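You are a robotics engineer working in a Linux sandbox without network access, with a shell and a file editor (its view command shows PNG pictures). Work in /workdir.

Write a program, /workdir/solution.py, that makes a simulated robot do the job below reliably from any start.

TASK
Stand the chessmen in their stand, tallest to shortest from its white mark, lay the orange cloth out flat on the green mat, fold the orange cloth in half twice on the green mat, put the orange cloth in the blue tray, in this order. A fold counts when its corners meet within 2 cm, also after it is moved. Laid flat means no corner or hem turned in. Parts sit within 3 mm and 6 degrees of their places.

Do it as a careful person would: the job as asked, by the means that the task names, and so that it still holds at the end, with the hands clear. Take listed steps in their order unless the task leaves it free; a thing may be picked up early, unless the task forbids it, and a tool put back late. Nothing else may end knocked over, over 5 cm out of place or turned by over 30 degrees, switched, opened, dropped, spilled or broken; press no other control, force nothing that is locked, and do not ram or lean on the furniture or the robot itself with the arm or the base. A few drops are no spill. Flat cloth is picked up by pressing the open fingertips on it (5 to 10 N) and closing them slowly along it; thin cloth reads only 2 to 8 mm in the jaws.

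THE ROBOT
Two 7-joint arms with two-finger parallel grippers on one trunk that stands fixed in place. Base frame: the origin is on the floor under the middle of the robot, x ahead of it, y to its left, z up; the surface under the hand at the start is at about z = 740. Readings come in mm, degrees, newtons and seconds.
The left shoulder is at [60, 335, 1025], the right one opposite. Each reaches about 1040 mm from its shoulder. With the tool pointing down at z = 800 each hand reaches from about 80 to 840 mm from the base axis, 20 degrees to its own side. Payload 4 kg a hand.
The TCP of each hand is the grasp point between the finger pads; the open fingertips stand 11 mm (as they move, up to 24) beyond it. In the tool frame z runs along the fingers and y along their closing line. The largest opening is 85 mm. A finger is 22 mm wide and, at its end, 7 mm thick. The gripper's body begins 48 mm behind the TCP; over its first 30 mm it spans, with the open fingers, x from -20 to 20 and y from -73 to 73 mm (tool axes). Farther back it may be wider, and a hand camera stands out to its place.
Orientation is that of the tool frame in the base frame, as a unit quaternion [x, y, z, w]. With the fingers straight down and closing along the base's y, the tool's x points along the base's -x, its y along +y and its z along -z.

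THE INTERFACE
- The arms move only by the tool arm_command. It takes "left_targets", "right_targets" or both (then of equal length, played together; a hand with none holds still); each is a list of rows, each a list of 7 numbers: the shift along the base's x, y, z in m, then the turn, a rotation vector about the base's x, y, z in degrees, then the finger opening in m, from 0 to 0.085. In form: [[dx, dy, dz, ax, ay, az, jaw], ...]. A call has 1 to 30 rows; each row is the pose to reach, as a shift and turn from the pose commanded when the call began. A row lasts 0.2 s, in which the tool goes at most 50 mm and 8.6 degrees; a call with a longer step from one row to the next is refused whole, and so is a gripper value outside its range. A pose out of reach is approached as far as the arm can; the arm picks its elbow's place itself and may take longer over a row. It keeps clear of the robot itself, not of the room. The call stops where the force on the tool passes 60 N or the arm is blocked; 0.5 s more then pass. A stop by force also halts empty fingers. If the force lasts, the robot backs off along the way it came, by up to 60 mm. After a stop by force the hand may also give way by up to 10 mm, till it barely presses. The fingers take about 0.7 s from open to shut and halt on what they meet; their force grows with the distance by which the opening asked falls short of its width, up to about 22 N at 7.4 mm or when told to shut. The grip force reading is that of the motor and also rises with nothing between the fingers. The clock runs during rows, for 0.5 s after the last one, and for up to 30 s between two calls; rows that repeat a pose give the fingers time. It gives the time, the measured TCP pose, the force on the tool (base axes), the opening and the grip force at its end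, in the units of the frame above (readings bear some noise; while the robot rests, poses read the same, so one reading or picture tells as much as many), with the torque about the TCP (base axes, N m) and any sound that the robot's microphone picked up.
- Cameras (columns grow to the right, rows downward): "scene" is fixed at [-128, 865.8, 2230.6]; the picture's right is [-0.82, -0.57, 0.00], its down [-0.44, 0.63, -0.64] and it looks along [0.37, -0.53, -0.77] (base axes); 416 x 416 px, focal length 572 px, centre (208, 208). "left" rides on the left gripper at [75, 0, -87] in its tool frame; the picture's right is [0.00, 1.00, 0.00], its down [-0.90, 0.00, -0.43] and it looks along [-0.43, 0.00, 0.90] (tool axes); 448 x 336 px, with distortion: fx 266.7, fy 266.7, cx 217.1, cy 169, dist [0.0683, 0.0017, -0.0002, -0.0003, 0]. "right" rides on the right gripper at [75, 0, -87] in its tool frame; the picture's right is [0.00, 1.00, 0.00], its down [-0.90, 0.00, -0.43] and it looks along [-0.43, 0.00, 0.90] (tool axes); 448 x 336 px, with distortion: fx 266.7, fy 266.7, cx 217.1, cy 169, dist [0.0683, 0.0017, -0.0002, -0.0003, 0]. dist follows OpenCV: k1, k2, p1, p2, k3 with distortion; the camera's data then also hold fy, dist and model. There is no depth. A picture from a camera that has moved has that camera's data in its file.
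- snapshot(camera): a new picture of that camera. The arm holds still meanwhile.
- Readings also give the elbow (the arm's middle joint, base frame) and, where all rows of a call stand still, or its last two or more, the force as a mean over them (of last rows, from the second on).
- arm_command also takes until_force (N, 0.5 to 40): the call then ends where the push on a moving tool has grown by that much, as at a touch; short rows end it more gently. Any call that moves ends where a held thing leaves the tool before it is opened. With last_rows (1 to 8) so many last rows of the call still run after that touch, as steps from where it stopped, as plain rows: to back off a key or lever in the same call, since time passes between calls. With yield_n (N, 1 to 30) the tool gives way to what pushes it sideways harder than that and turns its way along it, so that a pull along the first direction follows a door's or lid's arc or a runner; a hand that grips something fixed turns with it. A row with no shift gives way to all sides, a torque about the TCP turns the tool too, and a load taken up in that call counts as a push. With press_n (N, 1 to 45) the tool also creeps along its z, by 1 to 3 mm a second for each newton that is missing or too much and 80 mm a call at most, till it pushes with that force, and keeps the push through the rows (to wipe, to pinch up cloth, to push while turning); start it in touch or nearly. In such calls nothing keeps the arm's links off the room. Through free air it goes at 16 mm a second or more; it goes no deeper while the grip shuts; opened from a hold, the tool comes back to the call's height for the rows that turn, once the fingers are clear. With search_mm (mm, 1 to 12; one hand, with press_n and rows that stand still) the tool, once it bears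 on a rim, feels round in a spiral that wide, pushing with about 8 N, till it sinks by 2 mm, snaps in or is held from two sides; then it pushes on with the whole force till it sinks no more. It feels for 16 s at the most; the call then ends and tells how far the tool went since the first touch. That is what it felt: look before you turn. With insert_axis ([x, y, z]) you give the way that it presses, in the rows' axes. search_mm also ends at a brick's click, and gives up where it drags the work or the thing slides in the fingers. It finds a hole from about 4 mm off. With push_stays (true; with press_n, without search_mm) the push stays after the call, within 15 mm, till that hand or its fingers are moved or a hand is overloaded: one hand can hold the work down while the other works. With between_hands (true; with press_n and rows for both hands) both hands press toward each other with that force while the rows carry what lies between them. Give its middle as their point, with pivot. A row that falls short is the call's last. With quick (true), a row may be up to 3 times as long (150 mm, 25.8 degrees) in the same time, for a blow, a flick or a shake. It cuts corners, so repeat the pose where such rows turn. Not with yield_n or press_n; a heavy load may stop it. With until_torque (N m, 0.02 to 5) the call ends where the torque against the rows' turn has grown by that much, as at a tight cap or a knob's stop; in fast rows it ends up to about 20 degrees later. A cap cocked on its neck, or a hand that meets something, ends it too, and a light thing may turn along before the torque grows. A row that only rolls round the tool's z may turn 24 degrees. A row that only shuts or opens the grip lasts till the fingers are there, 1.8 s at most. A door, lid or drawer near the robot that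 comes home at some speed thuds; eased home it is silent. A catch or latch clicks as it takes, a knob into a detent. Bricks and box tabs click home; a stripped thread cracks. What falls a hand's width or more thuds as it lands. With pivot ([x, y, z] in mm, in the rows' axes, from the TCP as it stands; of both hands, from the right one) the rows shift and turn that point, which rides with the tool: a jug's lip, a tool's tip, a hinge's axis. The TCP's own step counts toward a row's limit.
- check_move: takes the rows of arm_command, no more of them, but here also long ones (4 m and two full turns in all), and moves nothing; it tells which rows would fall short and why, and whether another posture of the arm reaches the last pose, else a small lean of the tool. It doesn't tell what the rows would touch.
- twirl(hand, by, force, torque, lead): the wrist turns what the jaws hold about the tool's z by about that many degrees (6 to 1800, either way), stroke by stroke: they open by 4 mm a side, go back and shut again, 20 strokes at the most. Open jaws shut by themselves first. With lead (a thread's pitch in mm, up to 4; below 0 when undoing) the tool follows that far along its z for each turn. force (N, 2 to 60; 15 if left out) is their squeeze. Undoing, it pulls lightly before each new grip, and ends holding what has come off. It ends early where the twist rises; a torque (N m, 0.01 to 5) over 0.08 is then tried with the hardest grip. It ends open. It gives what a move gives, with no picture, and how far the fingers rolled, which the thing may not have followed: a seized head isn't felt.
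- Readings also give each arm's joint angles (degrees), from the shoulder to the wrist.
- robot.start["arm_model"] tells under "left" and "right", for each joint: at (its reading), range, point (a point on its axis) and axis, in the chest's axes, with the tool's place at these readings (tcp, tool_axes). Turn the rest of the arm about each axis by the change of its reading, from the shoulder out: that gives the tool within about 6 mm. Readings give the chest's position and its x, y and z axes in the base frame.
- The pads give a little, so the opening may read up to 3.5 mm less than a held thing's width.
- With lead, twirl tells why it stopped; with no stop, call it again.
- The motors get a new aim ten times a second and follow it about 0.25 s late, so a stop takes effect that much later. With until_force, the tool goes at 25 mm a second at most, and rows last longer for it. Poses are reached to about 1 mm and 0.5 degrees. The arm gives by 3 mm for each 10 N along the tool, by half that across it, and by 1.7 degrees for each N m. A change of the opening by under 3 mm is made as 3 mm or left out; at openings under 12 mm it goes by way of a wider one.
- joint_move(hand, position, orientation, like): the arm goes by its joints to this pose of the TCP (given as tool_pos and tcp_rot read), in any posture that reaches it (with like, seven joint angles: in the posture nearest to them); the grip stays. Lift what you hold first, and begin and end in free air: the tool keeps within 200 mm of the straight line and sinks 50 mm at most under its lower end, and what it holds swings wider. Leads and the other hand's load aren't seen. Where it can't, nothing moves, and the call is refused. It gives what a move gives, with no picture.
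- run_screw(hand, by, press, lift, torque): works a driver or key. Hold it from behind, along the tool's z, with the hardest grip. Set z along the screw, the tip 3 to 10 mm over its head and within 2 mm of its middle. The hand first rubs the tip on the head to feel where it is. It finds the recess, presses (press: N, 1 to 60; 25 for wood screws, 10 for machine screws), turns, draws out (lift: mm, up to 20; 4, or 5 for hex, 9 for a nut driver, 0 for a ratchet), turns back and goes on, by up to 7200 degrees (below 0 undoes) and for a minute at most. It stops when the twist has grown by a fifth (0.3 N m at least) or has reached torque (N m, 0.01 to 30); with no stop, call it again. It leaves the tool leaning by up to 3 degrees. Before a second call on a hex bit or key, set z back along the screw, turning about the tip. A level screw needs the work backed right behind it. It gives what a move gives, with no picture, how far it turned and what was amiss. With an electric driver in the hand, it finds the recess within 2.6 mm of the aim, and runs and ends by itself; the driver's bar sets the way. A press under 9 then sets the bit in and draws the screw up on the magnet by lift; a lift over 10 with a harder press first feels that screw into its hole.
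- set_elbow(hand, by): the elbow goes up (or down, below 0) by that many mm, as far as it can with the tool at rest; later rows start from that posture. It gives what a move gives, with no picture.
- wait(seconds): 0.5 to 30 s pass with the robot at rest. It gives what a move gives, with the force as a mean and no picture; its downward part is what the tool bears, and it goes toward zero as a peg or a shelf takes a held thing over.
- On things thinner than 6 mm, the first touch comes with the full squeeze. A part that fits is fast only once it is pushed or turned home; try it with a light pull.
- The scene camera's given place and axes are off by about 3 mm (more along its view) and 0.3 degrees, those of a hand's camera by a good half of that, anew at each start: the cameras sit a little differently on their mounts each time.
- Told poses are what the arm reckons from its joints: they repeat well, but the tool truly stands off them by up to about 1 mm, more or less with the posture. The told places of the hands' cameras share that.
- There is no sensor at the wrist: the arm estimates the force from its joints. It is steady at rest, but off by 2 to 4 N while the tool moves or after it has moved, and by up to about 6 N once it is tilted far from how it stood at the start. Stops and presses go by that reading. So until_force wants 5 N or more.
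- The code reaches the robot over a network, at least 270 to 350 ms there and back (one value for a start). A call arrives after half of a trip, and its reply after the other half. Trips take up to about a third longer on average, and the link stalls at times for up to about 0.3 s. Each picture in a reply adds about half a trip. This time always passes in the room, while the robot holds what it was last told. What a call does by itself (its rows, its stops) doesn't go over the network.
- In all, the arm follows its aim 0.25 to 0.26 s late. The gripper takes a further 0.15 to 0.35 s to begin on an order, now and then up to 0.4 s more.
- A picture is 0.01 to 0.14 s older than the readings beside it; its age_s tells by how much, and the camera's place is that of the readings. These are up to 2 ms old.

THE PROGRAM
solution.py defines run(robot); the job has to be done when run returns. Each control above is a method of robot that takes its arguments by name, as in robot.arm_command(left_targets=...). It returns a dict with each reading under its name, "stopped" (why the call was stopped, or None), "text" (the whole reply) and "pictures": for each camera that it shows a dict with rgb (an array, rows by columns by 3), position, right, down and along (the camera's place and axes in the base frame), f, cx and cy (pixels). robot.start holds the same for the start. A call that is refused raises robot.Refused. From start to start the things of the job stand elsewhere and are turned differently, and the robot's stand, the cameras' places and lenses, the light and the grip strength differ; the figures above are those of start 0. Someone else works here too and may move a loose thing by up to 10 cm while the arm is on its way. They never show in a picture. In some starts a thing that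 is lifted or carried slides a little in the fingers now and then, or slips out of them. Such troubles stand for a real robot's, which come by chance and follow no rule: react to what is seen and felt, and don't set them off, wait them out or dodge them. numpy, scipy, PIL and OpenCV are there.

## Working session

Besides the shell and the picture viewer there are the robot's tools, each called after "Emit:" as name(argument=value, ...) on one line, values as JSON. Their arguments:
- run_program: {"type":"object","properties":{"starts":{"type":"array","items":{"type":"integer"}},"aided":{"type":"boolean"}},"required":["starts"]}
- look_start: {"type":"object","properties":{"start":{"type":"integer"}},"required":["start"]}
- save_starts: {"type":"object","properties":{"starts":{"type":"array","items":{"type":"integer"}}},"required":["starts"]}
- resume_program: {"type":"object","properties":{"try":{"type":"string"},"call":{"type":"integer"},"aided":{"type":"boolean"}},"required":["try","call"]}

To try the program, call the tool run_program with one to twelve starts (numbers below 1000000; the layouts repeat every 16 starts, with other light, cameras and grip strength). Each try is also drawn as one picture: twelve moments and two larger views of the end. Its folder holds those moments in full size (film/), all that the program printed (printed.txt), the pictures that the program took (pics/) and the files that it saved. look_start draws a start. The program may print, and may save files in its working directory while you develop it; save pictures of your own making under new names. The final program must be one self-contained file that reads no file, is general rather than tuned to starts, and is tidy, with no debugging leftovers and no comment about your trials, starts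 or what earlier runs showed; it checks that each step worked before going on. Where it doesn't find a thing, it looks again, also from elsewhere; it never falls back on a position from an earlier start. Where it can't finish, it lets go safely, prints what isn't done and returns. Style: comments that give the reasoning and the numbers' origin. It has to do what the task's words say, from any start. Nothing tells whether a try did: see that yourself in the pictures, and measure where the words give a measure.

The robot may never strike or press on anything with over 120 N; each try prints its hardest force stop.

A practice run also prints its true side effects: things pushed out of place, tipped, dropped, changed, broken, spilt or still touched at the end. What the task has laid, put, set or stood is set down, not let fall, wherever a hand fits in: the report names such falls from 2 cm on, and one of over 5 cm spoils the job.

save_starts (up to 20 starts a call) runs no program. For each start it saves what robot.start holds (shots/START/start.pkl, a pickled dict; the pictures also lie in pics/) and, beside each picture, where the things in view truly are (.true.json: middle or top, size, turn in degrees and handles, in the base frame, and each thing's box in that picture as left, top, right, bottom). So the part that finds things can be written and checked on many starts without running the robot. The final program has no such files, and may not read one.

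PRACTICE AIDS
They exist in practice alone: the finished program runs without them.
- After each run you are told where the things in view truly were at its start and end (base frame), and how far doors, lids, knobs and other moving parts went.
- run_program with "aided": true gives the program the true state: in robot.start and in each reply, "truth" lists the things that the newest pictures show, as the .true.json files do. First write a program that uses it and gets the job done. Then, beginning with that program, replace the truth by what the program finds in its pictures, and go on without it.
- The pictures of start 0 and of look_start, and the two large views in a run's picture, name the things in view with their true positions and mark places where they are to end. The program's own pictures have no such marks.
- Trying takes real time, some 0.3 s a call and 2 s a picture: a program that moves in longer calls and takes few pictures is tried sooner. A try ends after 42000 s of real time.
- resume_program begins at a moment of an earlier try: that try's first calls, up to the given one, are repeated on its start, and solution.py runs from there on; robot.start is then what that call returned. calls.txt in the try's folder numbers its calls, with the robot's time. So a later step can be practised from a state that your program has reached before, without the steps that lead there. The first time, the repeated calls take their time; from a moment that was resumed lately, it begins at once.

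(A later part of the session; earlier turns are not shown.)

```bash
cd /workdir && cat dev/parts/85_fold.py dev/parts/90_run.py
```

```text
# ---- Steps 3 and 4: the folds, and the way into the tray

class Folding:
    """For each fold, both hands lift the cloth by its middle line, so that the halves hang alike, and lay it down
    with that crease ahead. The first crease ends far from the robot, the second on the right."""
    HALF = CLOTH_SIDE / 2
    # The way down: how far before its end, the fingertips' height, and the wrists' forward lean. 132 mm hang below
    # the fingers. The hems brush the mat first, which turns both halves back; the lean lays the crease flat.
    DESCENT = ((210.0, 137.0), (165.0, 119.0), (105.0, 92.0), (61.0, 53.0), (30.0, 26.0), (0.0, 12.0))
    GAP = 16.0                              # between corners in a picture: the task's 20 mm, less what that may miss
    JAW = 46.0
    HOLD = 22.0                             # from a hem to the pinch: a finger's width
    AWAY = 22.0                             # 140 mm apart, the hands' bodies clear each other if one leans away so far

    def __init__(self, work):
        self.work, self.at = work, work.at

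    def look_at(self, frame, yaw=0.0):
        self.at.go_home("left")
        cloth = self.work.scan("right", frame.middle - (105.0, 170.0), frame.middle + (95.0, 170.0), yaw)
        if cloth.cut_off:
            raise LookAgain("the cloth isn't where it was laid")
        return Folded(cloth, frame.turn)

    def check(self, frame, ground, folds=2):
        """The cloth about that place, if it lies on that colour, folded so often, and its corners meet.
        A hem that curls up hides its stripe from one side, so a second look comes from the other."""
        size, corners = ((self.HALF, CLOTH_SIDE), (1, -1)) if folds == 1 else (self.HALF, (1,))
        for yaw in (0.0, -180.0):
            folded = self.look_at(frame, yaw)
            gaps = [folded.gap(-1, side) for side in corners]
            LOG("JUDGE", gaps, folded.size, folded.frame.turn, TC(self.at))
            if folded.lies_on(ground) and folded.is_plain(size) and max(gaps) <= self.GAP:
                return folded
        raise LookAgain("the cloth doesn't lie neatly folded")

    def plan(self, hand, xy, camera_way, jaw):
        """As plan_touch, for hands whose leans are set so that they clear each other."""
        pose, cost = self.work.plan_touch(hand, xy, camera_way, jaw, {0: 0.0}, self.at.home(OTHER[hand]))
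        LOG("plan", hand, xy, cost)
        if cost > 15.0:
            raise LookAgain("there is no room for the hand")
        return pose

    def drape(self, poses, ends, way, leans):
        """Lifts the pinched middle line and lays it, going that way, till the fingertips are at those ends."""
        work = self.work
        held = {hand: self.at.pose(hand) for hand in HANDS}
        work.carry({hand: [in_reach(hand, pose.with_tips(pose.tips[:2], MAT_TOP + height)) for height in (70.0, 150.0)]
                    for hand, pose in held.items()}, step=25.0, rest=1)
        TT(work, "UP", "left")  # DEBUG
        ways = {hand: [in_reach(hand, pose.but(lean=pose.lean + way * lean, jaw=0.0)
                                .with_tips(ends[hand] - way * back, MAT_TOP + height))
                       for (back, height), lean in zip(self.DESCENT, leans)] for hand, pose in poses.items()}
        work.carry({hand: way[:1] for hand, way in ways.items()}, step=20.0, rest=3)
        work.carry({hand: way[1:] for hand, way in ways.items()}, step=20.0, rest=1)
        TT(work, "DOWN", "left")  # DEBUG
        # The fingers open just enough, and draw back along themselves.
        self.at.shift({hand: [(*self.at.pose(hand).axes[:, 2] * -back, 22.0) for back in (0, 0, 0, 10, 25, 40, 70)]
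                       for hand in HANDS})
        TT(work, "LET GO", "left")  # DEBUG

    def part_hands(self):
        """Up and apart, with the hands' lean kept."""
        poses = {hand: self.at.pose(hand) for hand in HANDS}
        self.work.go({hand: [in_reach(hand, pose.but(by=(0.0, 110.0 * (hand == "left"), 120.0)))]
                      for hand, pose in poses.items()})

    def once(self, flat):
        work, mat = self.work, self.at.mat
        edges = dict(zip(HANDS, (flat.tips[:2].mean(axis=0), flat.tips[2:].mean(axis=0))))
        line, span = unit(edges["left"] - edges["right"]), norm(edges["left"] - edges["right"]) - 2 * self.HOLD
        poses = {hand: self.plan(hand, edges[hand] - SIDE[hand] * line * self.HOLD, SIDE[hand] * line, work.PINCH_JAW)
                 for hand in HANDS}
        work.hover(poses)
        work.pinch(poses)
        # On the mat's near half, the second fold is in both hands' reach and clear of the leaflet.
        frame = Frame(mat.out((-45.0, -7.0)), mat.turn)
        turned = {hand: pose.but(yaw=pose.yaw + mat.turn + 90.0 - heading(line), lean=(0.0, 0.0))
                  for hand, pose in poses.items()}
        self.drape(turned, {hand: frame.out((65.0, SIDE[hand] * span / 2)) for hand in HANDS}, toward(mat.turn),
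                   (0.0, 5.0, 20.0, 35.0, 45.0, 45.0))
        return self.check(frame, green, 1)

    def gather(self, hand, lift):
        """Shuts the pressed fingers as in a pinch, and lifts them so far; gives the opening."""
        self.at.shift({hand: [(0, 0, 0, jaw) for jaw in [*np.arange(14.0, self.at.jaw[hand] - 4.0, 12.0)[::-1], 0.0, 0.0, 0.0]]},
                      press_n=7.0)
        STATE(self.work, "pinch", hand)
        self.at.shift({hand: [(0, 0, z, 0.0) for z in (3.0, 3.0, lift / 2, lift, lift)]})
        return self.at.width(hand)

    def heels(self, way):
        """The middle between the left pads' rear edges (a pad is 22 mm wide), facing that way."""
        return Frame(self.at.pose("left").tips[:2] - way * 11.0, heading(way))

    def edge_ahead(self, way):
        """How far before those heels the cloth begins, seen just inside the fingers. In the hand's shadow only the
        ratio of red to green tells cloth from mat."""
        picture, ahead = self.at.look("left"), np.arange(-14.0, 45.0, 0.25)
        places = np.stack(np.meshgrid(ahead, (-16.0, -13.0, 13.0, 16.0), MAT_TOP + 0.5), axis=-1)[:, :, 0]
        ratio, = picture.sample(self.heels(way).out(places), (picture.soft[..., 0] + 5.0) / (picture.soft[..., 1] + 5.0))
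        LOG("GAPS", (ratio < 1.3).cumprod(axis=1).sum(axis=1) * 0.25 - 14, self.heels(way).middle, self.at.pose("left").tips[2])
        return ahead[0] + 0.25 * np.median((ratio < 1.3).cumprod(axis=1).sum(axis=1))

    def take_lower_hem(self, hem, way, lean):
        """A pinch takes the top layer only, and the lower one would fall open. So the pads slide up to the hem on
        their heels: their raised toes pass over the lower layer and push the top one back. Then they pinch the lower
        one, which bears the top one like a saddle. Tells whether they hold it."""
        work, at = self.work, self.at
        upright = self.plan("left", hem, -way, self.JAW)
        pose = upright.but(lean=-way * lean).with_tips(hem - way * 16.0, MAT_TOP)
        work.hover({"left": pose})
        work.press({"left": pose}, 6.0)
        floor, gap = at.pose("left").tips[2], self.edge_ahead(way)
        for _ in range(3):
            # A layer of 2.4 mm meets the sloping pads 16 mm before their heels; they go 3 mm farther.
            count = max(int((gap - 13.0) / 2.0), 1)
            at.shift({"left": [(*way * (gap - 13.0) * min(row / count, 1.0), 0.0, self.JAW) for row in range(1, count + 3)]},
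                     press_n=5.0)
            gap = self.edge_ahead(way)
            if gap < 16.5:
                break
        else:
            return False
        # Upright about the toes, which must not lift: the top layer would spring back under them.
        middle = self.heels(way).out((11.0, 0.0))
        at.play({"left": [at.pose("left")] + [upright.but(lean=-way * lean * part).with_tips(middle + way * on, floor + rise)
                                              for part, on, rise in [(0.6, 0.7, 0.8), (0.25, 1.4, 1.4)] + [(0, 2.0, 1.6)] * 3]})
        at.shift({"left": [(0, 0, 0, self.JAW)] * 3}, press_n=7.0)
        self.edge_ahead(way)  # DEBUG
        width = self.gather("left", 6.0)
        TT(work, "PINCHED H", "left")  # DEBUG
        return width > 1.6

    def take_crease(self, pose, way):
        """Pinches both layers at the first crease: doubled, they read 3 to 5 mm, and the top one alone 2 mm."""
        self.work.hover({"right": pose})
        self.work.press({"right": pose}, 7.0)
        width = self.gather("right", 20.0)
        TT(self.work, "PINCHED C", "right")  # DEBUG
        if width < 1.4:
            raise LookAgain("the first crease wasn't taken")

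    def take_both_hems(self, way):
        """With both layers standing as one ruck, the left hand lets go of the lower one and takes them both."""
        now = self.at.pose("left")
        astride = now.but(lean=-way * 25.0).with_tips(now.tips[:2] + way * 13.0, MAT_TOP + 5.0)
        self.at.shift({"left": [(0, 0, 0, 30.0)] * 3 + [(*way * -8.0, 4.0, 50.0)] * 2})
        self.work.go({"left": [now.but(jaw=70.0, by=(*way * -12.0, 35.0)), astride.but(jaw=70.0, by=(*way * -12.0, 35.0)),
                               astride.but(jaw=70.0)]}, step=15.0, rest=1)
        TT(self.work, "ASTRIDE", "left")  # DEBUG
        self.at.shift({"left": [(0, 0, 0, jaw) for jaw in (50.0, 32.0, 14.0, 0.0, 0.0, 0.0)]})
        TT(self.work, "PINCHED B", "left")  # DEBUG

    def twice(self, half):
        work, mat = self.work, self.at.mat
        way = toward(half.frame.turn)
        hem, crease = (half.edge((half.corner(x, 1).tip + half.corner(x, -1).tip) / 2, -x * way, self.JAW / 2 + 9.0)
                       for x in (-1, 1))
        self.at.go_home("right")
        if not self.take_lower_hem(hem + across(way) * 3.0, way, 8.5):
            raise LookAgain("the lower layer's hem wasn't taken")
        left = self.at.pose("left")
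        left = left.but(lean=-way * self.AWAY).with_tips(left.tips[:2], MAT_TOP + 6.0)
        work.carry({"left": [left]})
        right = self.plan("right", crease - way * 3.0, way, 68.0)
        self.take_crease(right, way)
        self.take_both_hems(way)
        # Both hands reach best about 60 mm right of the robot's middle; the packet has to end on the mat.
        now = mat.within(crease)[1]
        move = mat.out((-30.0, np.clip(now - crease[1] - 60.0, -100.0, -10.0) - now)) - mat.middle
        ends = {hand: self.at.pose(hand).tips[:2] + move for hand in HANDS}
        self.drape({"left": left.but(lean=-way * 8.0), "right": right.but(lean=way * 9.0)}, ends, -across(way), (45.0,) * 6)
        self.part_hands()
        return self.check(Frame(half.frame.out((0.0, 55.0)) + move, half.frame.turn), green)

    def find_tray(self):
        for turn in range(3):
            near = [(*self.work.tray.middle + (-40.0, 0.0), 0.0)] if self.work.tray and not turn else None
            tray = find_flat(self.at.survey("right", turn, near), blue, TRAY_RIM - 5.0, TRAY_SIZE)
            if tray is not None:
                self.work.tray = tray
                return tray
        raise GiveUp("the blue tray isn't in view")

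    def bite(self, packet):
        """Takes the second crease by its middle, with the right hand's lower finger as a ramp. Steep, that finger's
        edge is low enough to get under the rounded crease; flatter, it slides on under it. Tells whether it holds."""
        work, at, way, jaw = self.work, self.at, toward(packet.frame.turn), 38.0
        inward = across(way)
        edge = packet.edge(packet.frame.middle, inward, 11.0)
        upright = self.plan("right", edge, way, jaw)

        def ramp_at(depth, lean, floor):
            """The hand with the edge of its lower finger, which is 7 mm thick, so far under the crease."""
            out, up = toward(lean)
            return upright.but(lean=-inward * lean).with_tips(edge + inward * (jaw / 2 * out + depth), floor + 7.0 * up)

        start, obstacles = ramp_at(-10.0, 30.0, MAT_TOP), work.obstacles(at.home("left"))
        flattest = next((lean for lean in (55.0, 50.0, 45.0) if clearance(ramp_at(8.0, lean, MAT_TOP), obstacles) > 0), 40.0)
        work.hover({"right": start})
        work.press({"right": start}, 5.0)
        floor = MAT_TOP + at.pose("right").tips[2] - start.tips[2]
        LOG("bite", edge, floor, flattest)
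        work.go({"right": [ramp_at(-10.0, 30.0, floor), ramp_at(4.0, 30.0, floor)]}, step=4.0, rest=1)
        work.go({"right": [ramp_at(depth, flattest, floor + 0.5) for depth in (8.0, 20.0)]}, step=8.0, rest=1)
        at.shift({"right": [(0, 0, 0, jaw) for jaw in (26.0, 14.0, 0.0, 0.0, 0.0)]})
        TT(work, "PINCHED3", "right")  # DEBUG
        return at.width("right") > 1.5

    def tow(self, packet, tray):
        """Draws the packet over the tray's rim with its crease raised. Its open side trails on the ground, which
        keeps the layers together."""
        work, held = self.work, self.at.pose("right")

        def carry(stations, **options):
            """Each station: a frame, how far short of it the packet is, the fingertips' height and the wrist's lean."""
            work.carry({"right": [in_reach("right", held.but(yaw=held.yaw + frame.turn - packet.turn,
                                                             lean=-across(toward(frame.turn)) * lean)
                                           .with_tips(frame.out(packet.within(held.tips) + (0.0, back)), MAT_TOP + height))
                                  for frame, back, height, lean in stations]}, **options)

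        carry([(packet, 3.0, 40.0, 50.0), (packet, 8.0, 65.0, 40.0), (tray, 210.0, 65.0, 40.0)], step=15.0)
        TT(work, "STAGE3", "right")  # DEBUG
        # The bite has pushed the packet back by about 15 mm, so the hand goes that much farther.
        carry([(tray, 100.0, 70.0, 35.0), (tray, 48.0, 68.0, 30.0), (tray, 14.0, 42.0, 25.0), (tray, -16.0, 14.0, 25.0)],
              step=12.0, rest=1)
        TT(work, "DOWN3", "right")  # DEBUG
        LOG("leans", self.at.pose("right").lean)
        self.let_crease_go(-across(toward(tray.turn)))
        TT(work, "LET GO3", "right")  # DEBUG

    def let_crease_go(self, outward):
        self.at.shift({"right": [(*outward * on, z, 24.0) for on, z in [(0, 0)] * 3 + [(3, 8), (8, 20), (12, 40), (12, 70)]]})

    def pack(self, packet):
        for _ in range(3):
            tray = self.find_tray()
            LOG("tray", tray.middle, tray.turn)
            if self.bite(packet):
                self.tow(packet.frame, tray)
                packet = self.check(tray, blue)
                inside = tray.within(packet.cloth.points)  # DEBUG
                LOG("IN TRAY", inside.min(axis=0), inside.max(axis=0), packet.frame.turn - tray.turn)
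                return
            self.let_crease_go(-across(toward(packet.frame.turn)))
            packet = self.check(packet.frame, green)
        raise LookAgain("the fingers don't get under the folded cloth")


# ---- The job

STEPS = ("stand the chessmen in their stand", "lay the cloth out flat", "fold the cloth twice",
         "put the cloth in the tray")


def do_cloth(work, done):
    """A fold that isn't neat can't be mended, so the cloth is then laid out anew."""
    folding = Folding(work)
    for attempt in range(8):
        try:
            flat = Spreading(work).run(attempt > 0)
            LOG("FLAT", work.at.read["clock"])
            done.add(STEPS[1])
            packet = folding.twice(folding.once(flat))
            done.add(STEPS[2])
            folding.pack(packet)
            done.add(STEPS[3])
            return
        except LookAgain as why:
            LOG("FOLD FAILED", why, work.at.read["clock"])
            done.difference_update(STEPS[1:])
            work.put_down()
    raise GiveUp("the folds don't come out neat")


def run(robot):
    at, done, work = Station(robot), set(), None
    try:
        at.get_bearings()
        chess = Chess(at)
        chess.run()
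        done.add(STEPS[0])
        LOG("CHESS", at.read["clock"])
        work = ClothWork(at, chess.obstacles())
        do_cloth(work, done)
        # The row has to hold at the end too.
        at.go_home("right")
        done.remove(STEPS[0])
        chess.run()
        done.add(STEPS[0])
    except Exception as why:
        print("Gave up:", why)
        import traceback; LOG(traceback.format_exc())  # DEBUG
        if work:
            work.put_down()
    at.go_home(*HANDS)
    missing = [step for step in STEPS if step not in done]
    print("Not done: " + "; ".join(missing) if missing else "All done.")
    LOG("END", at.read["clock"])
```

```bash
cd /workdir && cat dev/parts/70_cloth_moves.py dev/parts/80_spread.py
```

```text
# ---- Handling the cloth

TRAY_SIZE, TRAY_RIM = 200.0, TABLE + 25.0


def hand_points(pose):
    """Points on a hand's gripper, wrist and camera, for the other hand to keep clear of."""
    half, tip = pose.jaw / 2, tip_length(pose.jaw)
    rings = [(11, half + 8, tip), (20, half + 45, tip - 60), (38, 73, tip - 100), (50, 50, tip - 130), (50, 50, tip - 220)]
    points = [(x * u, y * v, z) for x, y, z in rings for u in (-1, 0, 1) for v in (-1, 0, 1)]
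    points += [(x, y, z) for x in (60, 100) for y in (-35, 0, 35) for z in (-70, -130)]
    return pose.p + np.array(points) @ pose.axes.T


class ClothWork:
    """The looks and moves that the three cloth steps share."""
    PINCH_JAW = 50.0
    ANY_WAY = {turn: abs(turn) / 90.0 for turn in range(-165, 181, 15)}
    HOVER = 95.0                            # fingertips over the mat: clear of a heap and of the chessmen
    SWEEP = 11.0                            # and clear of a flat layer, but not of a curled corner

    def __init__(self, station, fixed):
        self.at, self.fixed = station, fixed            # fixed: points of the stand, the chessmen and the leaflet
        self.tray, self.farthest = None, 0.0            # farthest: the largest x at which cloth has lain

    # -- Looking

    def scan(self, hand, low, high, yaw=0.0):
        """Maps that part of the table in strips, each seen from near enough for the stripe to show."""
        low, high, pictures = np.array(low), np.array(high), []
        counts = np.ceil((high - low) / (155.0, 430.0))
        xs, ys = [a + (b - a) * (np.arange(count) + 0.5) / count for a, b, count in zip(low, high, counts)]
        now = self.at.pose(hand)
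        if now.tips[2] < MAT_TOP + self.HOVER:
            self.go({hand: [in_reach(hand, now.with_tips(now.tips[:2], MAT_TOP + self.HOVER))]})
        for x in sorted(xs, key=lambda x: x * np.sign(xs.mean() - now.p[0])):
            for y in ys:
                pose = Pose((*(x, y) + toward(yaw) * 10.0, MAT_TOP + 200.0), np.clip(yaw, *yaw_range(hand, (x, y))))
                while strain(hand, pose) > 0 and pose.p[0] > x - 90.0:       # the view reaches on between the fingers
                    pose = pose.but(by=(-10.0, 0.0, 0.0))
                self.go({hand: [in_reach(hand, pose)]}, rest=1)
                pictures.append(self.at.look(hand))
        cloth = ClothMap(pictures, low - 40.0, high + 40.0)
        MAP(self, cloth, "scan", pictures)
        if cloth.openness < 0.05:
            raise LookAgain("the cloth isn't there")
        self.farthest = max(self.farthest, cloth.points[:, 0].max())
        return cloth

    def find_cloth(self, turn):
        """Finds the cloth and the tray in wide views, and maps the cloth from close by."""
        self.at.go_home("left")
        pictures = self.at.survey("right", turn)
        self.tray = find_flat(pictures, blue, TRAY_RIM - 5.0, TRAY_SIZE) or self.tray
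        grid = Grid(*WORK_AREA, 6.0)
        found = grid.xy[largest(grid.mean(pictures, orange, MAT_TOP + 10.0) > 0.4)]
        if len(found) * grid.step ** 2 < 0.1 * CLOTH_SIDE ** 2:
            raise LookAgain("the cloth isn't in view")
        return self.scan("right", found.min(axis=0) - 15.0, found.max(axis=0) + 15.0)

    def scan_mat(self):
        """Maps the mat. The hand on its side reaches farthest over it."""
        middle = self.at.mat.middle
        hand = "left" if middle[1] > 0 else "right"
        self.at.go_home(OTHER[hand])
        cloth = self.scan(hand, middle - 205.0, middle + 205.0)
        if cloth.cut_off:
            raise LookAgain("the cloth isn't all on the mat")
        return cloth

    # -- Moving

    def go(self, ways, **options):
        stopped = self.at.follow(ways, **options)
        STATE(self, "go", *ways)
        if stopped:
            raise LookAgain(stopped)

    def carry(self, ways, **options):
        """Moves hands that hold the cloth. So light a thing can leave the fingers without a stop."""
        self.go(ways, **options)
        if not all(self.holds(hand) for hand in ways):
            raise LookAgain("the cloth isn't in the fingers")

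    def obstacles(self, other):
        points = [self.fixed, hand_points(other)]
        if self.tray is not None:
            rim = np.linspace(-0.5, 0.5, 15) * TRAY_SIZE
            points.append(self.tray.out([point for a in rim for b in rim[[0, -1]]
                                         for point in ((a, b, TRAY_RIM), (b, a, TRAY_RIM))]))
        # Beyond the cloth and the mat, the room isn't known to be free.
        limit = max(self.farthest, self.at.mat.middle[0] + MAT_SIZE) + 5.0
        points.append(np.moveaxis(np.mgrid[limit:limit + 1, -700:700:30, TABLE:TABLE + 200:30], 0, -1).reshape(-1, 3))
        return np.concatenate(points)

    def is_free(self, xy):
        """Whether the table is known to be bare around that place."""
        points = self.obstacles(self.at.home("left"))
        return self.at.mat.within(xy)[0] > -MAT_SIZE / 2 - 20.0 and np.linalg.norm(points[:, :2] - xy, axis=1).min() > 35.0

    def plan_touch(self, hand, xy, camera_way, jaw, turns, other=None, lean=(0.0, 0.0)):
        """A pose with both fingertips on that place, the camera about that way, and how awkward it is.
        turns: {degrees by which the hand may be turned from that: what that costs}."""
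        low, high = yaw_range(hand, xy)
        obstacles, plans = self.obstacles(other or self.at.pose(OTHER[hand])), [(None, math.inf)]
        obstacles = obstacles[np.linalg.norm(obstacles[:, :2] - xy, axis=1) < 260.0]
        for turn, cost in turns.items():
            yaw = low + (heading(camera_way) - 180.0 + turn - low) % 360.0
            if yaw <= high and cost < min(cost for _, cost in plans):
                pose = Pose((0, 0, 0), yaw, lean, jaw).with_tips(xy, self.at.ground(xy))
                pose = in_reach(hand, pose, toward(yaw), 35)        # so both fingers still touch
                tight = 10.0 - min(clearance(pose, obstacles), clearance(pose.but(by=UP * 60.0), obstacles))
                plans.append((pose, cost + norm(pose.lean) / 10.0 + max(strain(hand, pose), 0.0) + max(tight, 0.0)))
        return min(plans, key=lambda plan: plan[1])

    def plan_hem_hold(self, hand, place, inward, camera_way, lean, other):
        """As plan_touch, for a ridge along the hem: one finger stands 10 mm outside it, the other 40 mm inside."""
        along = across(inward) * np.sign(across(inward) @ camera_way)
        pose, cost = self.plan_touch(hand, place + inward * 15.0, along, self.PINCH_JAW, {0: 0.0}, other, -along * lean)
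        outer, inner = self.at.ground(place + np.outer((-14.0, 44.0), inward))
        return pose, cost + (1.0 if outer < inner else 6.0 if outer > inner else 0.0)     # the mat's edge is a step

    def hover(self, poses):
        ways = {}
        for hand, pose in poses.items():
            now = self.at.pose(hand)
            ways[hand] = [in_reach(hand, now.with_tips(now.tips[:2], max(now.tips[2], MAT_TOP + self.HOVER))),
                          in_reach(hand, pose.with_tips(pose.tips[:2], MAT_TOP + self.HOVER))]
        self.go(ways, rest=1)

    def press(self, poses, force):
        """Sets the fingertips on the cloth."""
        self.go({hand: [pose.but(by=UP * 2.5)] for hand, pose in poses.items()}, step=18.0)
        self.at.shift({hand: [(0, 0, 0, pose.jaw)] * 3 for hand, pose in poses.items()}, press_n=force)
        STATE(self, "press", *poses)

    def pinch(self, poses):
        """Shuts the pressed fingers step by step, which gathers a ridge of the top layer, and lifts that a little.
        The last step is long, as the jaws reopen for one under 12 mm. Quite flat cloth may not buckle the first time,
        and a single layer (1 mm) in the jaws is a mere tip, which won't bear the cloth."""
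        for _ in range(3):
            self.press(poses, 7.0)
            self.at.shift({hand: [(0, 0, 0, jaw) for jaw in (40.0, 28.0, 14.0, 0.0, 0.0, 0.0)] for hand in poses},
                          press_n=7.0)
            STATE(self, "pinch", *poses)
            self.at.shift({hand: [(0, 0, z, 0.0) for z in (3.0, 3.0, 8.0, 16.0, 28.0)] for hand in poses})
            STATE(self, "lifted", *poses)
            poses = {hand: pose for hand, pose in poses.items() if self.at.width(hand) < 1.4}
            if not poses:
                return
            LOG("MISSED", list(poses))
            self.go({hand: [pose.but(by=UP * 30.0)] for hand, pose in poses.items()}, rest=3)
        raise LookAgain("the fingers took no cloth")

    def holds(self, hand):
        return self.at.jaw[hand] == 0.0 and self.at.width(hand) > 1.0

    def rise(self, *hands):
        poses = {hand: self.at.pose(hand) for hand in hands}
        self.go({hand: [in_reach(hand, pose.with_tips(pose.tips[:2], max(pose.tips[2], MAT_TOP + self.HOVER)))]
                 for hand, pose in poses.items()})

    def slide(self, hand, place, shift, sweep=0.0):
        """Presses the top layer down there and draws it along: the pads grip it better than what lies under it.
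        Before that, the fingertips sweep so many mm that way, just over the cloth, to lay over what stands up.
        The hand turns as little as there is room for."""
        pose, cost = self.plan_touch(hand, place, toward(self.at.pose(hand).yaw + 180.0), 14.0, self.ANY_WAY)
        LOG("slide", hand, place, shift, cost)
        if cost > 15.0:
            raise LookAgain("there is no room for the hand")
        start = pose.but(by=(*unit(shift) * -sweep, 0.0))
        self.hover({hand: start})
        self.go({hand: [start.but(by=UP * self.SWEEP)]}, step=20.0)
        self.go({hand: [pose.but(by=UP * self.SWEEP)]}, step=12.0, rest=1)
        self.press({hand: pose}, 4.0)
        count = max(math.ceil(norm(shift) / 5.0), 1)
        self.at.shift({hand: [(*shift * min(row / count, 1.0), 0.0, 14.0) for row in range(1, count + 3)]}, press_n=4.0)
        STATE(self, "drawn", hand)
        self.rise(hand)

    def steady_tray(self, cloth):
        """Holds the tray down with the left hand where the cloth touches its rim: a hem that is caught under
        so light a thing would take it along."""
        if self.tray is None or not 60.0 < abs(self.tray.within(cloth.points)).max(axis=1).min() < TRAY_SIZE / 2 + 15.0:
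            return
        pose, cost = self.plan_touch("left", self.tray.middle, toward(-90.0), 14.0, self.ANY_WAY)
        LOG("steady tray", pose.lean, cost)
        if cost < 15.0:
            self.hover({"left": pose})
            self.press({"left": pose.but(by=UP * 4.0)}, 10.0)          # its floor is 4 mm thick

    def let_go(self, way, on=45.0):
        """Opens the hands while they go on that way: the ridges fall forward and unfold, clear of the rear fingers."""
        hands = [hand for hand in HANDS if self.at.jaw[hand] == 0.0]
        self.at.shift({hand: [(*way * 20.0, 0.0, 45.0)] * 2 + [(*way * on, z, 45.0) for z in (10.0, 30.0, 60.0, 90.0)]
                       for hand in hands})
        STATE(self, "let go", *hands)

    def carrying(self, hand, xy, height, yaw, lean=(0.0, 0.0)):
        """The shut hand with its fingertips so high over the mat."""
        pose = Pose((0, 0, 0), np.clip(yaw, *yaw_range(hand, xy)), lean, 0.0)
        return in_reach(hand, pose.with_tips(xy, MAT_TOP + height))

    def put_down(self):
        """Lays on the mat what a hand still holds, and lets go."""
        for hand in HANDS:
            if self.holds(hand):
                now, xy = self.at.pose(hand), self.at.mat.out((60.0, 60.0 * SIDE[hand]))
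                if now.tips[2] > MAT_TOP + 50.0:
                    self.at.move(hand, self.carrying(hand, xy, 30.0, now.yaw))
            self.at.shift({hand: [(0, 0, 0, self.PINCH_JAW)] * 3})
            self.at.go_home(hand)


class Curtain:
    """The cloth between both hands. turn is the way from the right hand to the left one; both lean outward."""

    def __init__(self, work, lean):
        self.work, self.at, self.lean = work, work.at, lean
        self.middle, self.span, self.turn = self.measure()
        # The ridges in the fingers are to run along the line between the hands.
        self.twists = {hand: 180.0 * round((self.at.pose(hand).yaw - self.turn) / 180.0) for hand in HANDS}

    def measure(self):
        left, right = (self.at.pose(hand).tips[:2] for hand in HANDS)
        return (left + right) / 2, norm(left - right), 90.0 + wrap(heading(left - right) - 90.0)

    def ways(self, stations):
        """stations: (middle, height of the fingertips, turn)"""
        return {hand: [self.work.carrying(hand, middle + SIDE[hand] * toward(turn) * self.span / 2, height,
                                          turn + self.twists[hand], SIDE[hand] * toward(turn) * self.lean)
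                       for middle, height, turn in stations] for hand in HANDS}

    def carry(self, stations, **options):
        self.work.carry(self.ways(stations), **options)

    def hang(self, middle, turn, widest):
        """Lifts the cloth clear of the mat before it goes far, and moves the hands apart till it is taut."""
        self.carry([(self.middle + (middle - self.middle) * part, height, self.turn + (turn - self.turn) * part)
                    for part, height in ((0.0, 90.0), (0.15, 200.0), (0.6, CLOTH_SIDE), (1.0, CLOTH_SIDE))], rest=2)
        self.span = max(widest, self.span + 4.0)
        taut = self.at.follow(self.ways([(middle, CLOTH_SIDE, turn)]), step=2.5, until_force=6.0)
        STATE(self.work, "taut", *HANDS)
        self.span = self.measure()[1] - (3.0 if taut else 0.0)


# ---- Step 2: laying the cloth out

class Spreading:
    """Opens the cloth in three lays, each of which bares what the next one holds. Drawn by a corner, it lies as a
    kite. Hung from that corner and a point beside the kite's tail, it lies doubled askew, so that a whole hem sticks
    out. Hung from that hem, it is a plain curtain."""
    INSET = 32.0                            # from a corner's tip to where both fingers just stand on the cloth
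    ASKEW = {turn: abs(turn) / 15.0 for turn in (0, 15, -15, 30, -30, 45, -45)}     # from square across a corner
    EITHER_WAY = {**ASKEW, **{turn + 180: cost + 0.5 for turn, cost in ASKEW.items()}}

    def __init__(self, work):
        self.work, self.at = work, work.at

    def plan_corner(self, corner):
        return self.work.plan_touch("right", corner.inside(self.INSET), corner.inward, self.work.PINCH_JAW,
                                    self.EITHER_WAY)

    def choose_corner(self, cloth):
        """The surest corner in reach, else a point of the rim that sticks out, else the middle (in the tray)."""
        holds, points = cloth.corners()[:6], cloth.points
        for angle in range(0, 360, 30):
            reach = (points - points.mean(axis=0)) @ toward(angle)
            tip = points[reach > reach.max() - 3.0].mean(axis=0)
            inward = heading(points[np.linalg.norm(points - tip, axis=1) < 70.0].mean(axis=0) - tip)
            holds.append(Corner(tip, [toward(inward - 45.0), toward(inward + 45.0)], 0.15 + reach.max() / 1000, False))
        holds.append(Corner(points.mean(axis=0) + (self.INSET, 0.0), [toward(135.0), toward(225.0)], 0.0, False))
        return max(holds, key=lambda hold: hold.score - self.plan_corner(hold)[1] / 15.0)

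    def part_layers(self, corner):
        """A pinch takes all the corners that lie on each other. So the top one is first drawn off the others."""
        shift = -corner.inward * 55.0
        if not self.work.is_free(corner.tip + shift):
            return corner
        self.work.slide("right", corner.inside(28.0), shift)
        return Corner(corner.tip + shift, corner.hems, corner.score, True)

    def take(self, corner):
        """Pinches a corner with the right hand, where a close look finds it."""
        work = self.work
        for _ in range(2):
            pose, cost = self.plan_corner(corner)
            if cost > 12.0:
                raise LookAgain("there is no room at the corner")
            work.hover({"right": pose})
            close = ClothMap([self.at.look("right")], corner.tip - 90.0, corner.tip + 90.0)
            MAP(work, close, "close")
            if not close.read(close.cloth, corner.inside(self.INSET) + [(0, 0), (6, 6), (-6, -6)]).any():
                raise LookAgain("the cloth isn't where it was")
            alike = [other for other in close.corners() if other.score > SURE
                     and norm(other.tip - corner.tip) < 35.0 and other.inward @ corner.inward > 0.7]
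            alike.sort(key=lambda other: norm(other.tip - corner.tip))
            moved, corner = (norm(alike[0].tip - corner.tip), alike[0]) if alike else (0.0, corner)
            if moved < 15.0:
                break
        pose, _ = self.plan_corner(corner)
        work.hover({"right": pose})
        work.pinch({"right": pose})
        return corner

    def kite(self, cloth, corner):
        """Lifts the cloth by that corner and draws it along the mat's diagonal. Gives the outline of the kite,
        which the right hand still holds."""
        work, mat = self.work, self.at.mat
        corner = self.take(corner)
        work.steady_tray(cloth)
        now = self.at.pose("right")
        yaw = -225.0 if toward(now.yaw) @ corner.inward > 0 else -45.0       # either way the cloth trails straight
        start, end = mat.out([(-130.0, 130.0), (165.0, -165.0)])
        # 400 mm is the cloth's diagonal, less what the fingers hold.
        work.carry({"right": [work.carrying("right", now.tips[:2], height, now.yaw) for height in (100, 200, 300, 400)]})
        self.at.go_home("left")
        work.carry({"right": [work.carrying("right", start, 400.0, yaw)]}, rest=3)
        work.carry({"right": [work.carrying("right", start + (end - start) * part, 360.0 - 325.0 * part, yaw)
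                              for part in (0.0, 0.33, 0.66, 1.0)]}, step=30.0)
        LOG("kite")
        return Outline(work.scan("left", mat.middle - (175.0, 205.0), mat.middle + (130.0, 205.0)))

    def open_up(self, cloth, layered):
        """The first two lays. A short kite wasn't held by a corner, but its tail is one: it gets a second go."""
        self.at.go_home("left")
        corner = self.choose_corner(cloth)
        kite = self.kite(cloth, self.part_layers(corner) if layered else corner)
        held = self.at.pose("right").tips[:2]
        if kite.corners and np.linalg.norm(kite.points - held, axis=1).max() < 290.0:
            self.at.go_home("left")
            self.work.let_go(np.zeros(2))
            kite = self.kite(kite.cloth, max(kite.corners, key=lambda corner: norm(corner.tip - held)))
        self.double(kite)

    def double(self, kite):
        """Takes the kite's hem up to 135 mm from its tail too, and lays it so that the bared hem faces the robot."""
        work, mat, held = self.work, self.at.mat, self.at.pose("right").tips[:2]
        tail, plans = np.argmax(np.linalg.norm(kite.points - held, axis=1)), []
        # A hold on the near side leaves the smaller part on top, where it shows.
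        for side, cost in ((1, 0.0), (-1, 1.5)):
            shown = kite.hem[(tail + side * np.arange(135)) % len(kite.hem)].sum()
            place = kite.points[(tail + side * max(shown, 100)) % len(kite.hem)]
            way = unit(held - place)
            pose, awkward = work.plan_touch("left", kite.foothold(place + way * self.INSET, 22.0), way, work.PINCH_JAW,
                                            self.ASKEW)
            plans.append((cost + awkward + (135 - shown) / 20.0, pose))
        cost, pose = min(plans, key=lambda plan: plan[0])
        LOG("double", [plan[0] for plan in plans])
        if cost > 20.0:
            raise LookAgain("there is no room beside the right hand")
        work.hover({"left": pose})
        work.pinch({"left": pose})
        # Turned by 25 degrees, the doubled cloth keeps off the tray and the stand. It hangs about 220 mm deep.
        lane, curtain = Frame(mat.out((55.0, -25.0)), mat.turn + 25.0), Curtain(work, 8.0)
        curtain.hang(lane.out((-190.0, 0.0)), lane.turn + 90.0, 320.0)
        curtain.carry([(lane.out((x, 0.0)), height, lane.turn + 90.0) for x, height in
                       ((-240.0, 270.0), (-235.0, 245.0), (-165.0, 180.0), (-80.0, 100.0), (-20.0, 30.0), (0.0, 8.0))],
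                      step=30.0, rest=1)
        work.let_go(toward(lane.turn), 30.0)

    def plan_hem(self, outline):
        """The best hem for both hands, or None: their poses and lean, the way to lay it (1 is away from the robot),
        and how far each is from a corner. Under 150 mm apart, the hands' cameras would meet."""
        work, best = self.work, (170.0, None)
        for first, last, merit in outline.stretches(150.0):
            for way, ends in ((1.0, (first, last)), (-1.0, (last, first))):
                line = outline.points[ends[0]] - outline.points[ends[1]]
                lean, turn = max(215.0 - norm(line), 0.0) / 3.5, abs(wrap(heading(line) - 90.0))
                if turn > 100.0:
                    continue
                poses, worth = {}, merit - turn / 6.0 + 8.0 * way
                for hand, end in zip(HANDS, ends):
                    place, inward = outline.points[end], outline.inward[end]
                    poses[hand], cost = work.plan_hem_hold(hand, place, inward, -SIDE[hand] * line, lean,
                                                           poses.get("left") or self.at.home("right"))
                    worth -= 8.0 * cost
                LOG("   hem", outline.points[list(ends)], merit, worth)
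                if worth > best[0]:
                    best = (worth, (poses, lean, way, outline.to_corner[list(ends)]))
        return best[1]

    def lay(self, poses, lean, way, to_corner):
        """Lays the cloth with its other face up: then the pinched hem ends on top and springs open, not underneath."""
        work, mat = self.work, self.at.mat
        work.hover(poses)
        work.pinch(poses)
        curtain, known = Curtain(work, lean), to_corner < Outline.HOLD + 30.0
        # A little to the near right of the mat's middle, the folds have more room beside the leaflet and the stand.
        lane = Frame(mat.out((-7.0, -7.0)), mat.turn + 90.0 - 90.0 * way)
        widest = min(curtain.span + 60.0, CLOTH_SIDE + 3.0 - np.where(known, to_corner, 22.0).sum())
        aside = ((CLOTH_SIDE - curtain.span) / 2 - to_corner[known]) @ np.array([1, -1])[known] / max(known.sum(), 1)
        curtain.hang(lane.out((-180.0, aside * way)), mat.turn + 90.0, widest)
        LOG("lay", way > 0, curtain.span, to_corner, aside)
        # 250 to 270 mm hang below the fingers. The lower hem brushes the mat first, which turns it back, not under.
        curtain.carry([(lane.out((x, aside * way)), height, mat.turn + 90.0) for x, height in
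                       ((-180.0, 280.0), (-100.0, 215.0), (-6.0, 135.0), (78.0, 35.0), (100.0, 6.0))], step=30.0, rest=1)
        work.let_go(toward(lane.turn))

    def is_flat(self, outline, slack=0.0):
        """Every side has its length and shows its stripe all along, and the mat shows all around. A corner that is
        turned in falls short by 17 mm or more. With a slack of 1, smoothing can make up the rest."""
        return (outline.is_square and outline.cloth.openness > 0.955 - 0.035 * slack
                and outline.sides.min() > CLOTH_SIDE - 12.0 - 25.0 * slack
                and (~outline.hem & (outline.to_corner > 55.0)).sum() <= 25 * slack
                and outline.missing.max() < 12.0 + 20.0 * slack and self.at.past_mat(outline.points).max() < -2.0)

    def smooth(self, outline):
        """Corners that were pinched stay curled: strokes them down, and draws them out to the full diagonal."""
        for index, (hand, corner) in enumerate(zip(("left", "left", "right", "right"), outline.corners)):
            short = CLOTH_SIDE * math.sqrt(2) - norm(corner.tip - outline.tips[index - 2])
            self.at.go_home(OTHER[hand])
            self.work.slide(hand, corner.inside(22.0), -corner.inward * np.clip(2.0 + short / 2, 3.0, 16.0), 55.0)

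    def run(self, laid):
        """Gives the flat cloth's outline. Unlike a heap, a cloth that was laid before may lie in even layers."""
        cloth, smoothed, poor_lays = None, False, 0
        for turn in range(30):
            try:
                cloth = cloth or self.work.find_cloth(turn)
                outline = Outline(cloth)
                LOG("OUTLINE", cloth.openness, outline.is_square and (outline.sides, outline.missing, (~outline.hem & (outline.to_corner > 55.0)).sum(), self.at.past_mat(outline.points).max()))
                if smoothed and self.is_flat(outline):
                    return outline
                # Hem lays that leave the cloth half shut have held two layers.
                poor_lays *= cloth.openness < 0.6
                smoothed = not smoothed and self.is_flat(outline, 1.0)
                hem = not smoothed and poor_lays < 2 and self.plan_hem(outline)
                if smoothed:
                    self.smooth(outline)
                elif hem:
                    poor_lays += 1
                    self.lay(*hem)
                else:
                    layered, poor_lays = poor_lays >= 2 or laid and cloth.openness < 0.4, 0
                    self.open_up(cloth, layered)
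                laid = True
                cloth = self.work.scan_mat()
            except LookAgain as why:
                LOG("LOOK AGAIN", why)
                self.work.put_down()
                cloth = None
        raise GiveUp("the cloth doesn't lie flat on the mat")
```

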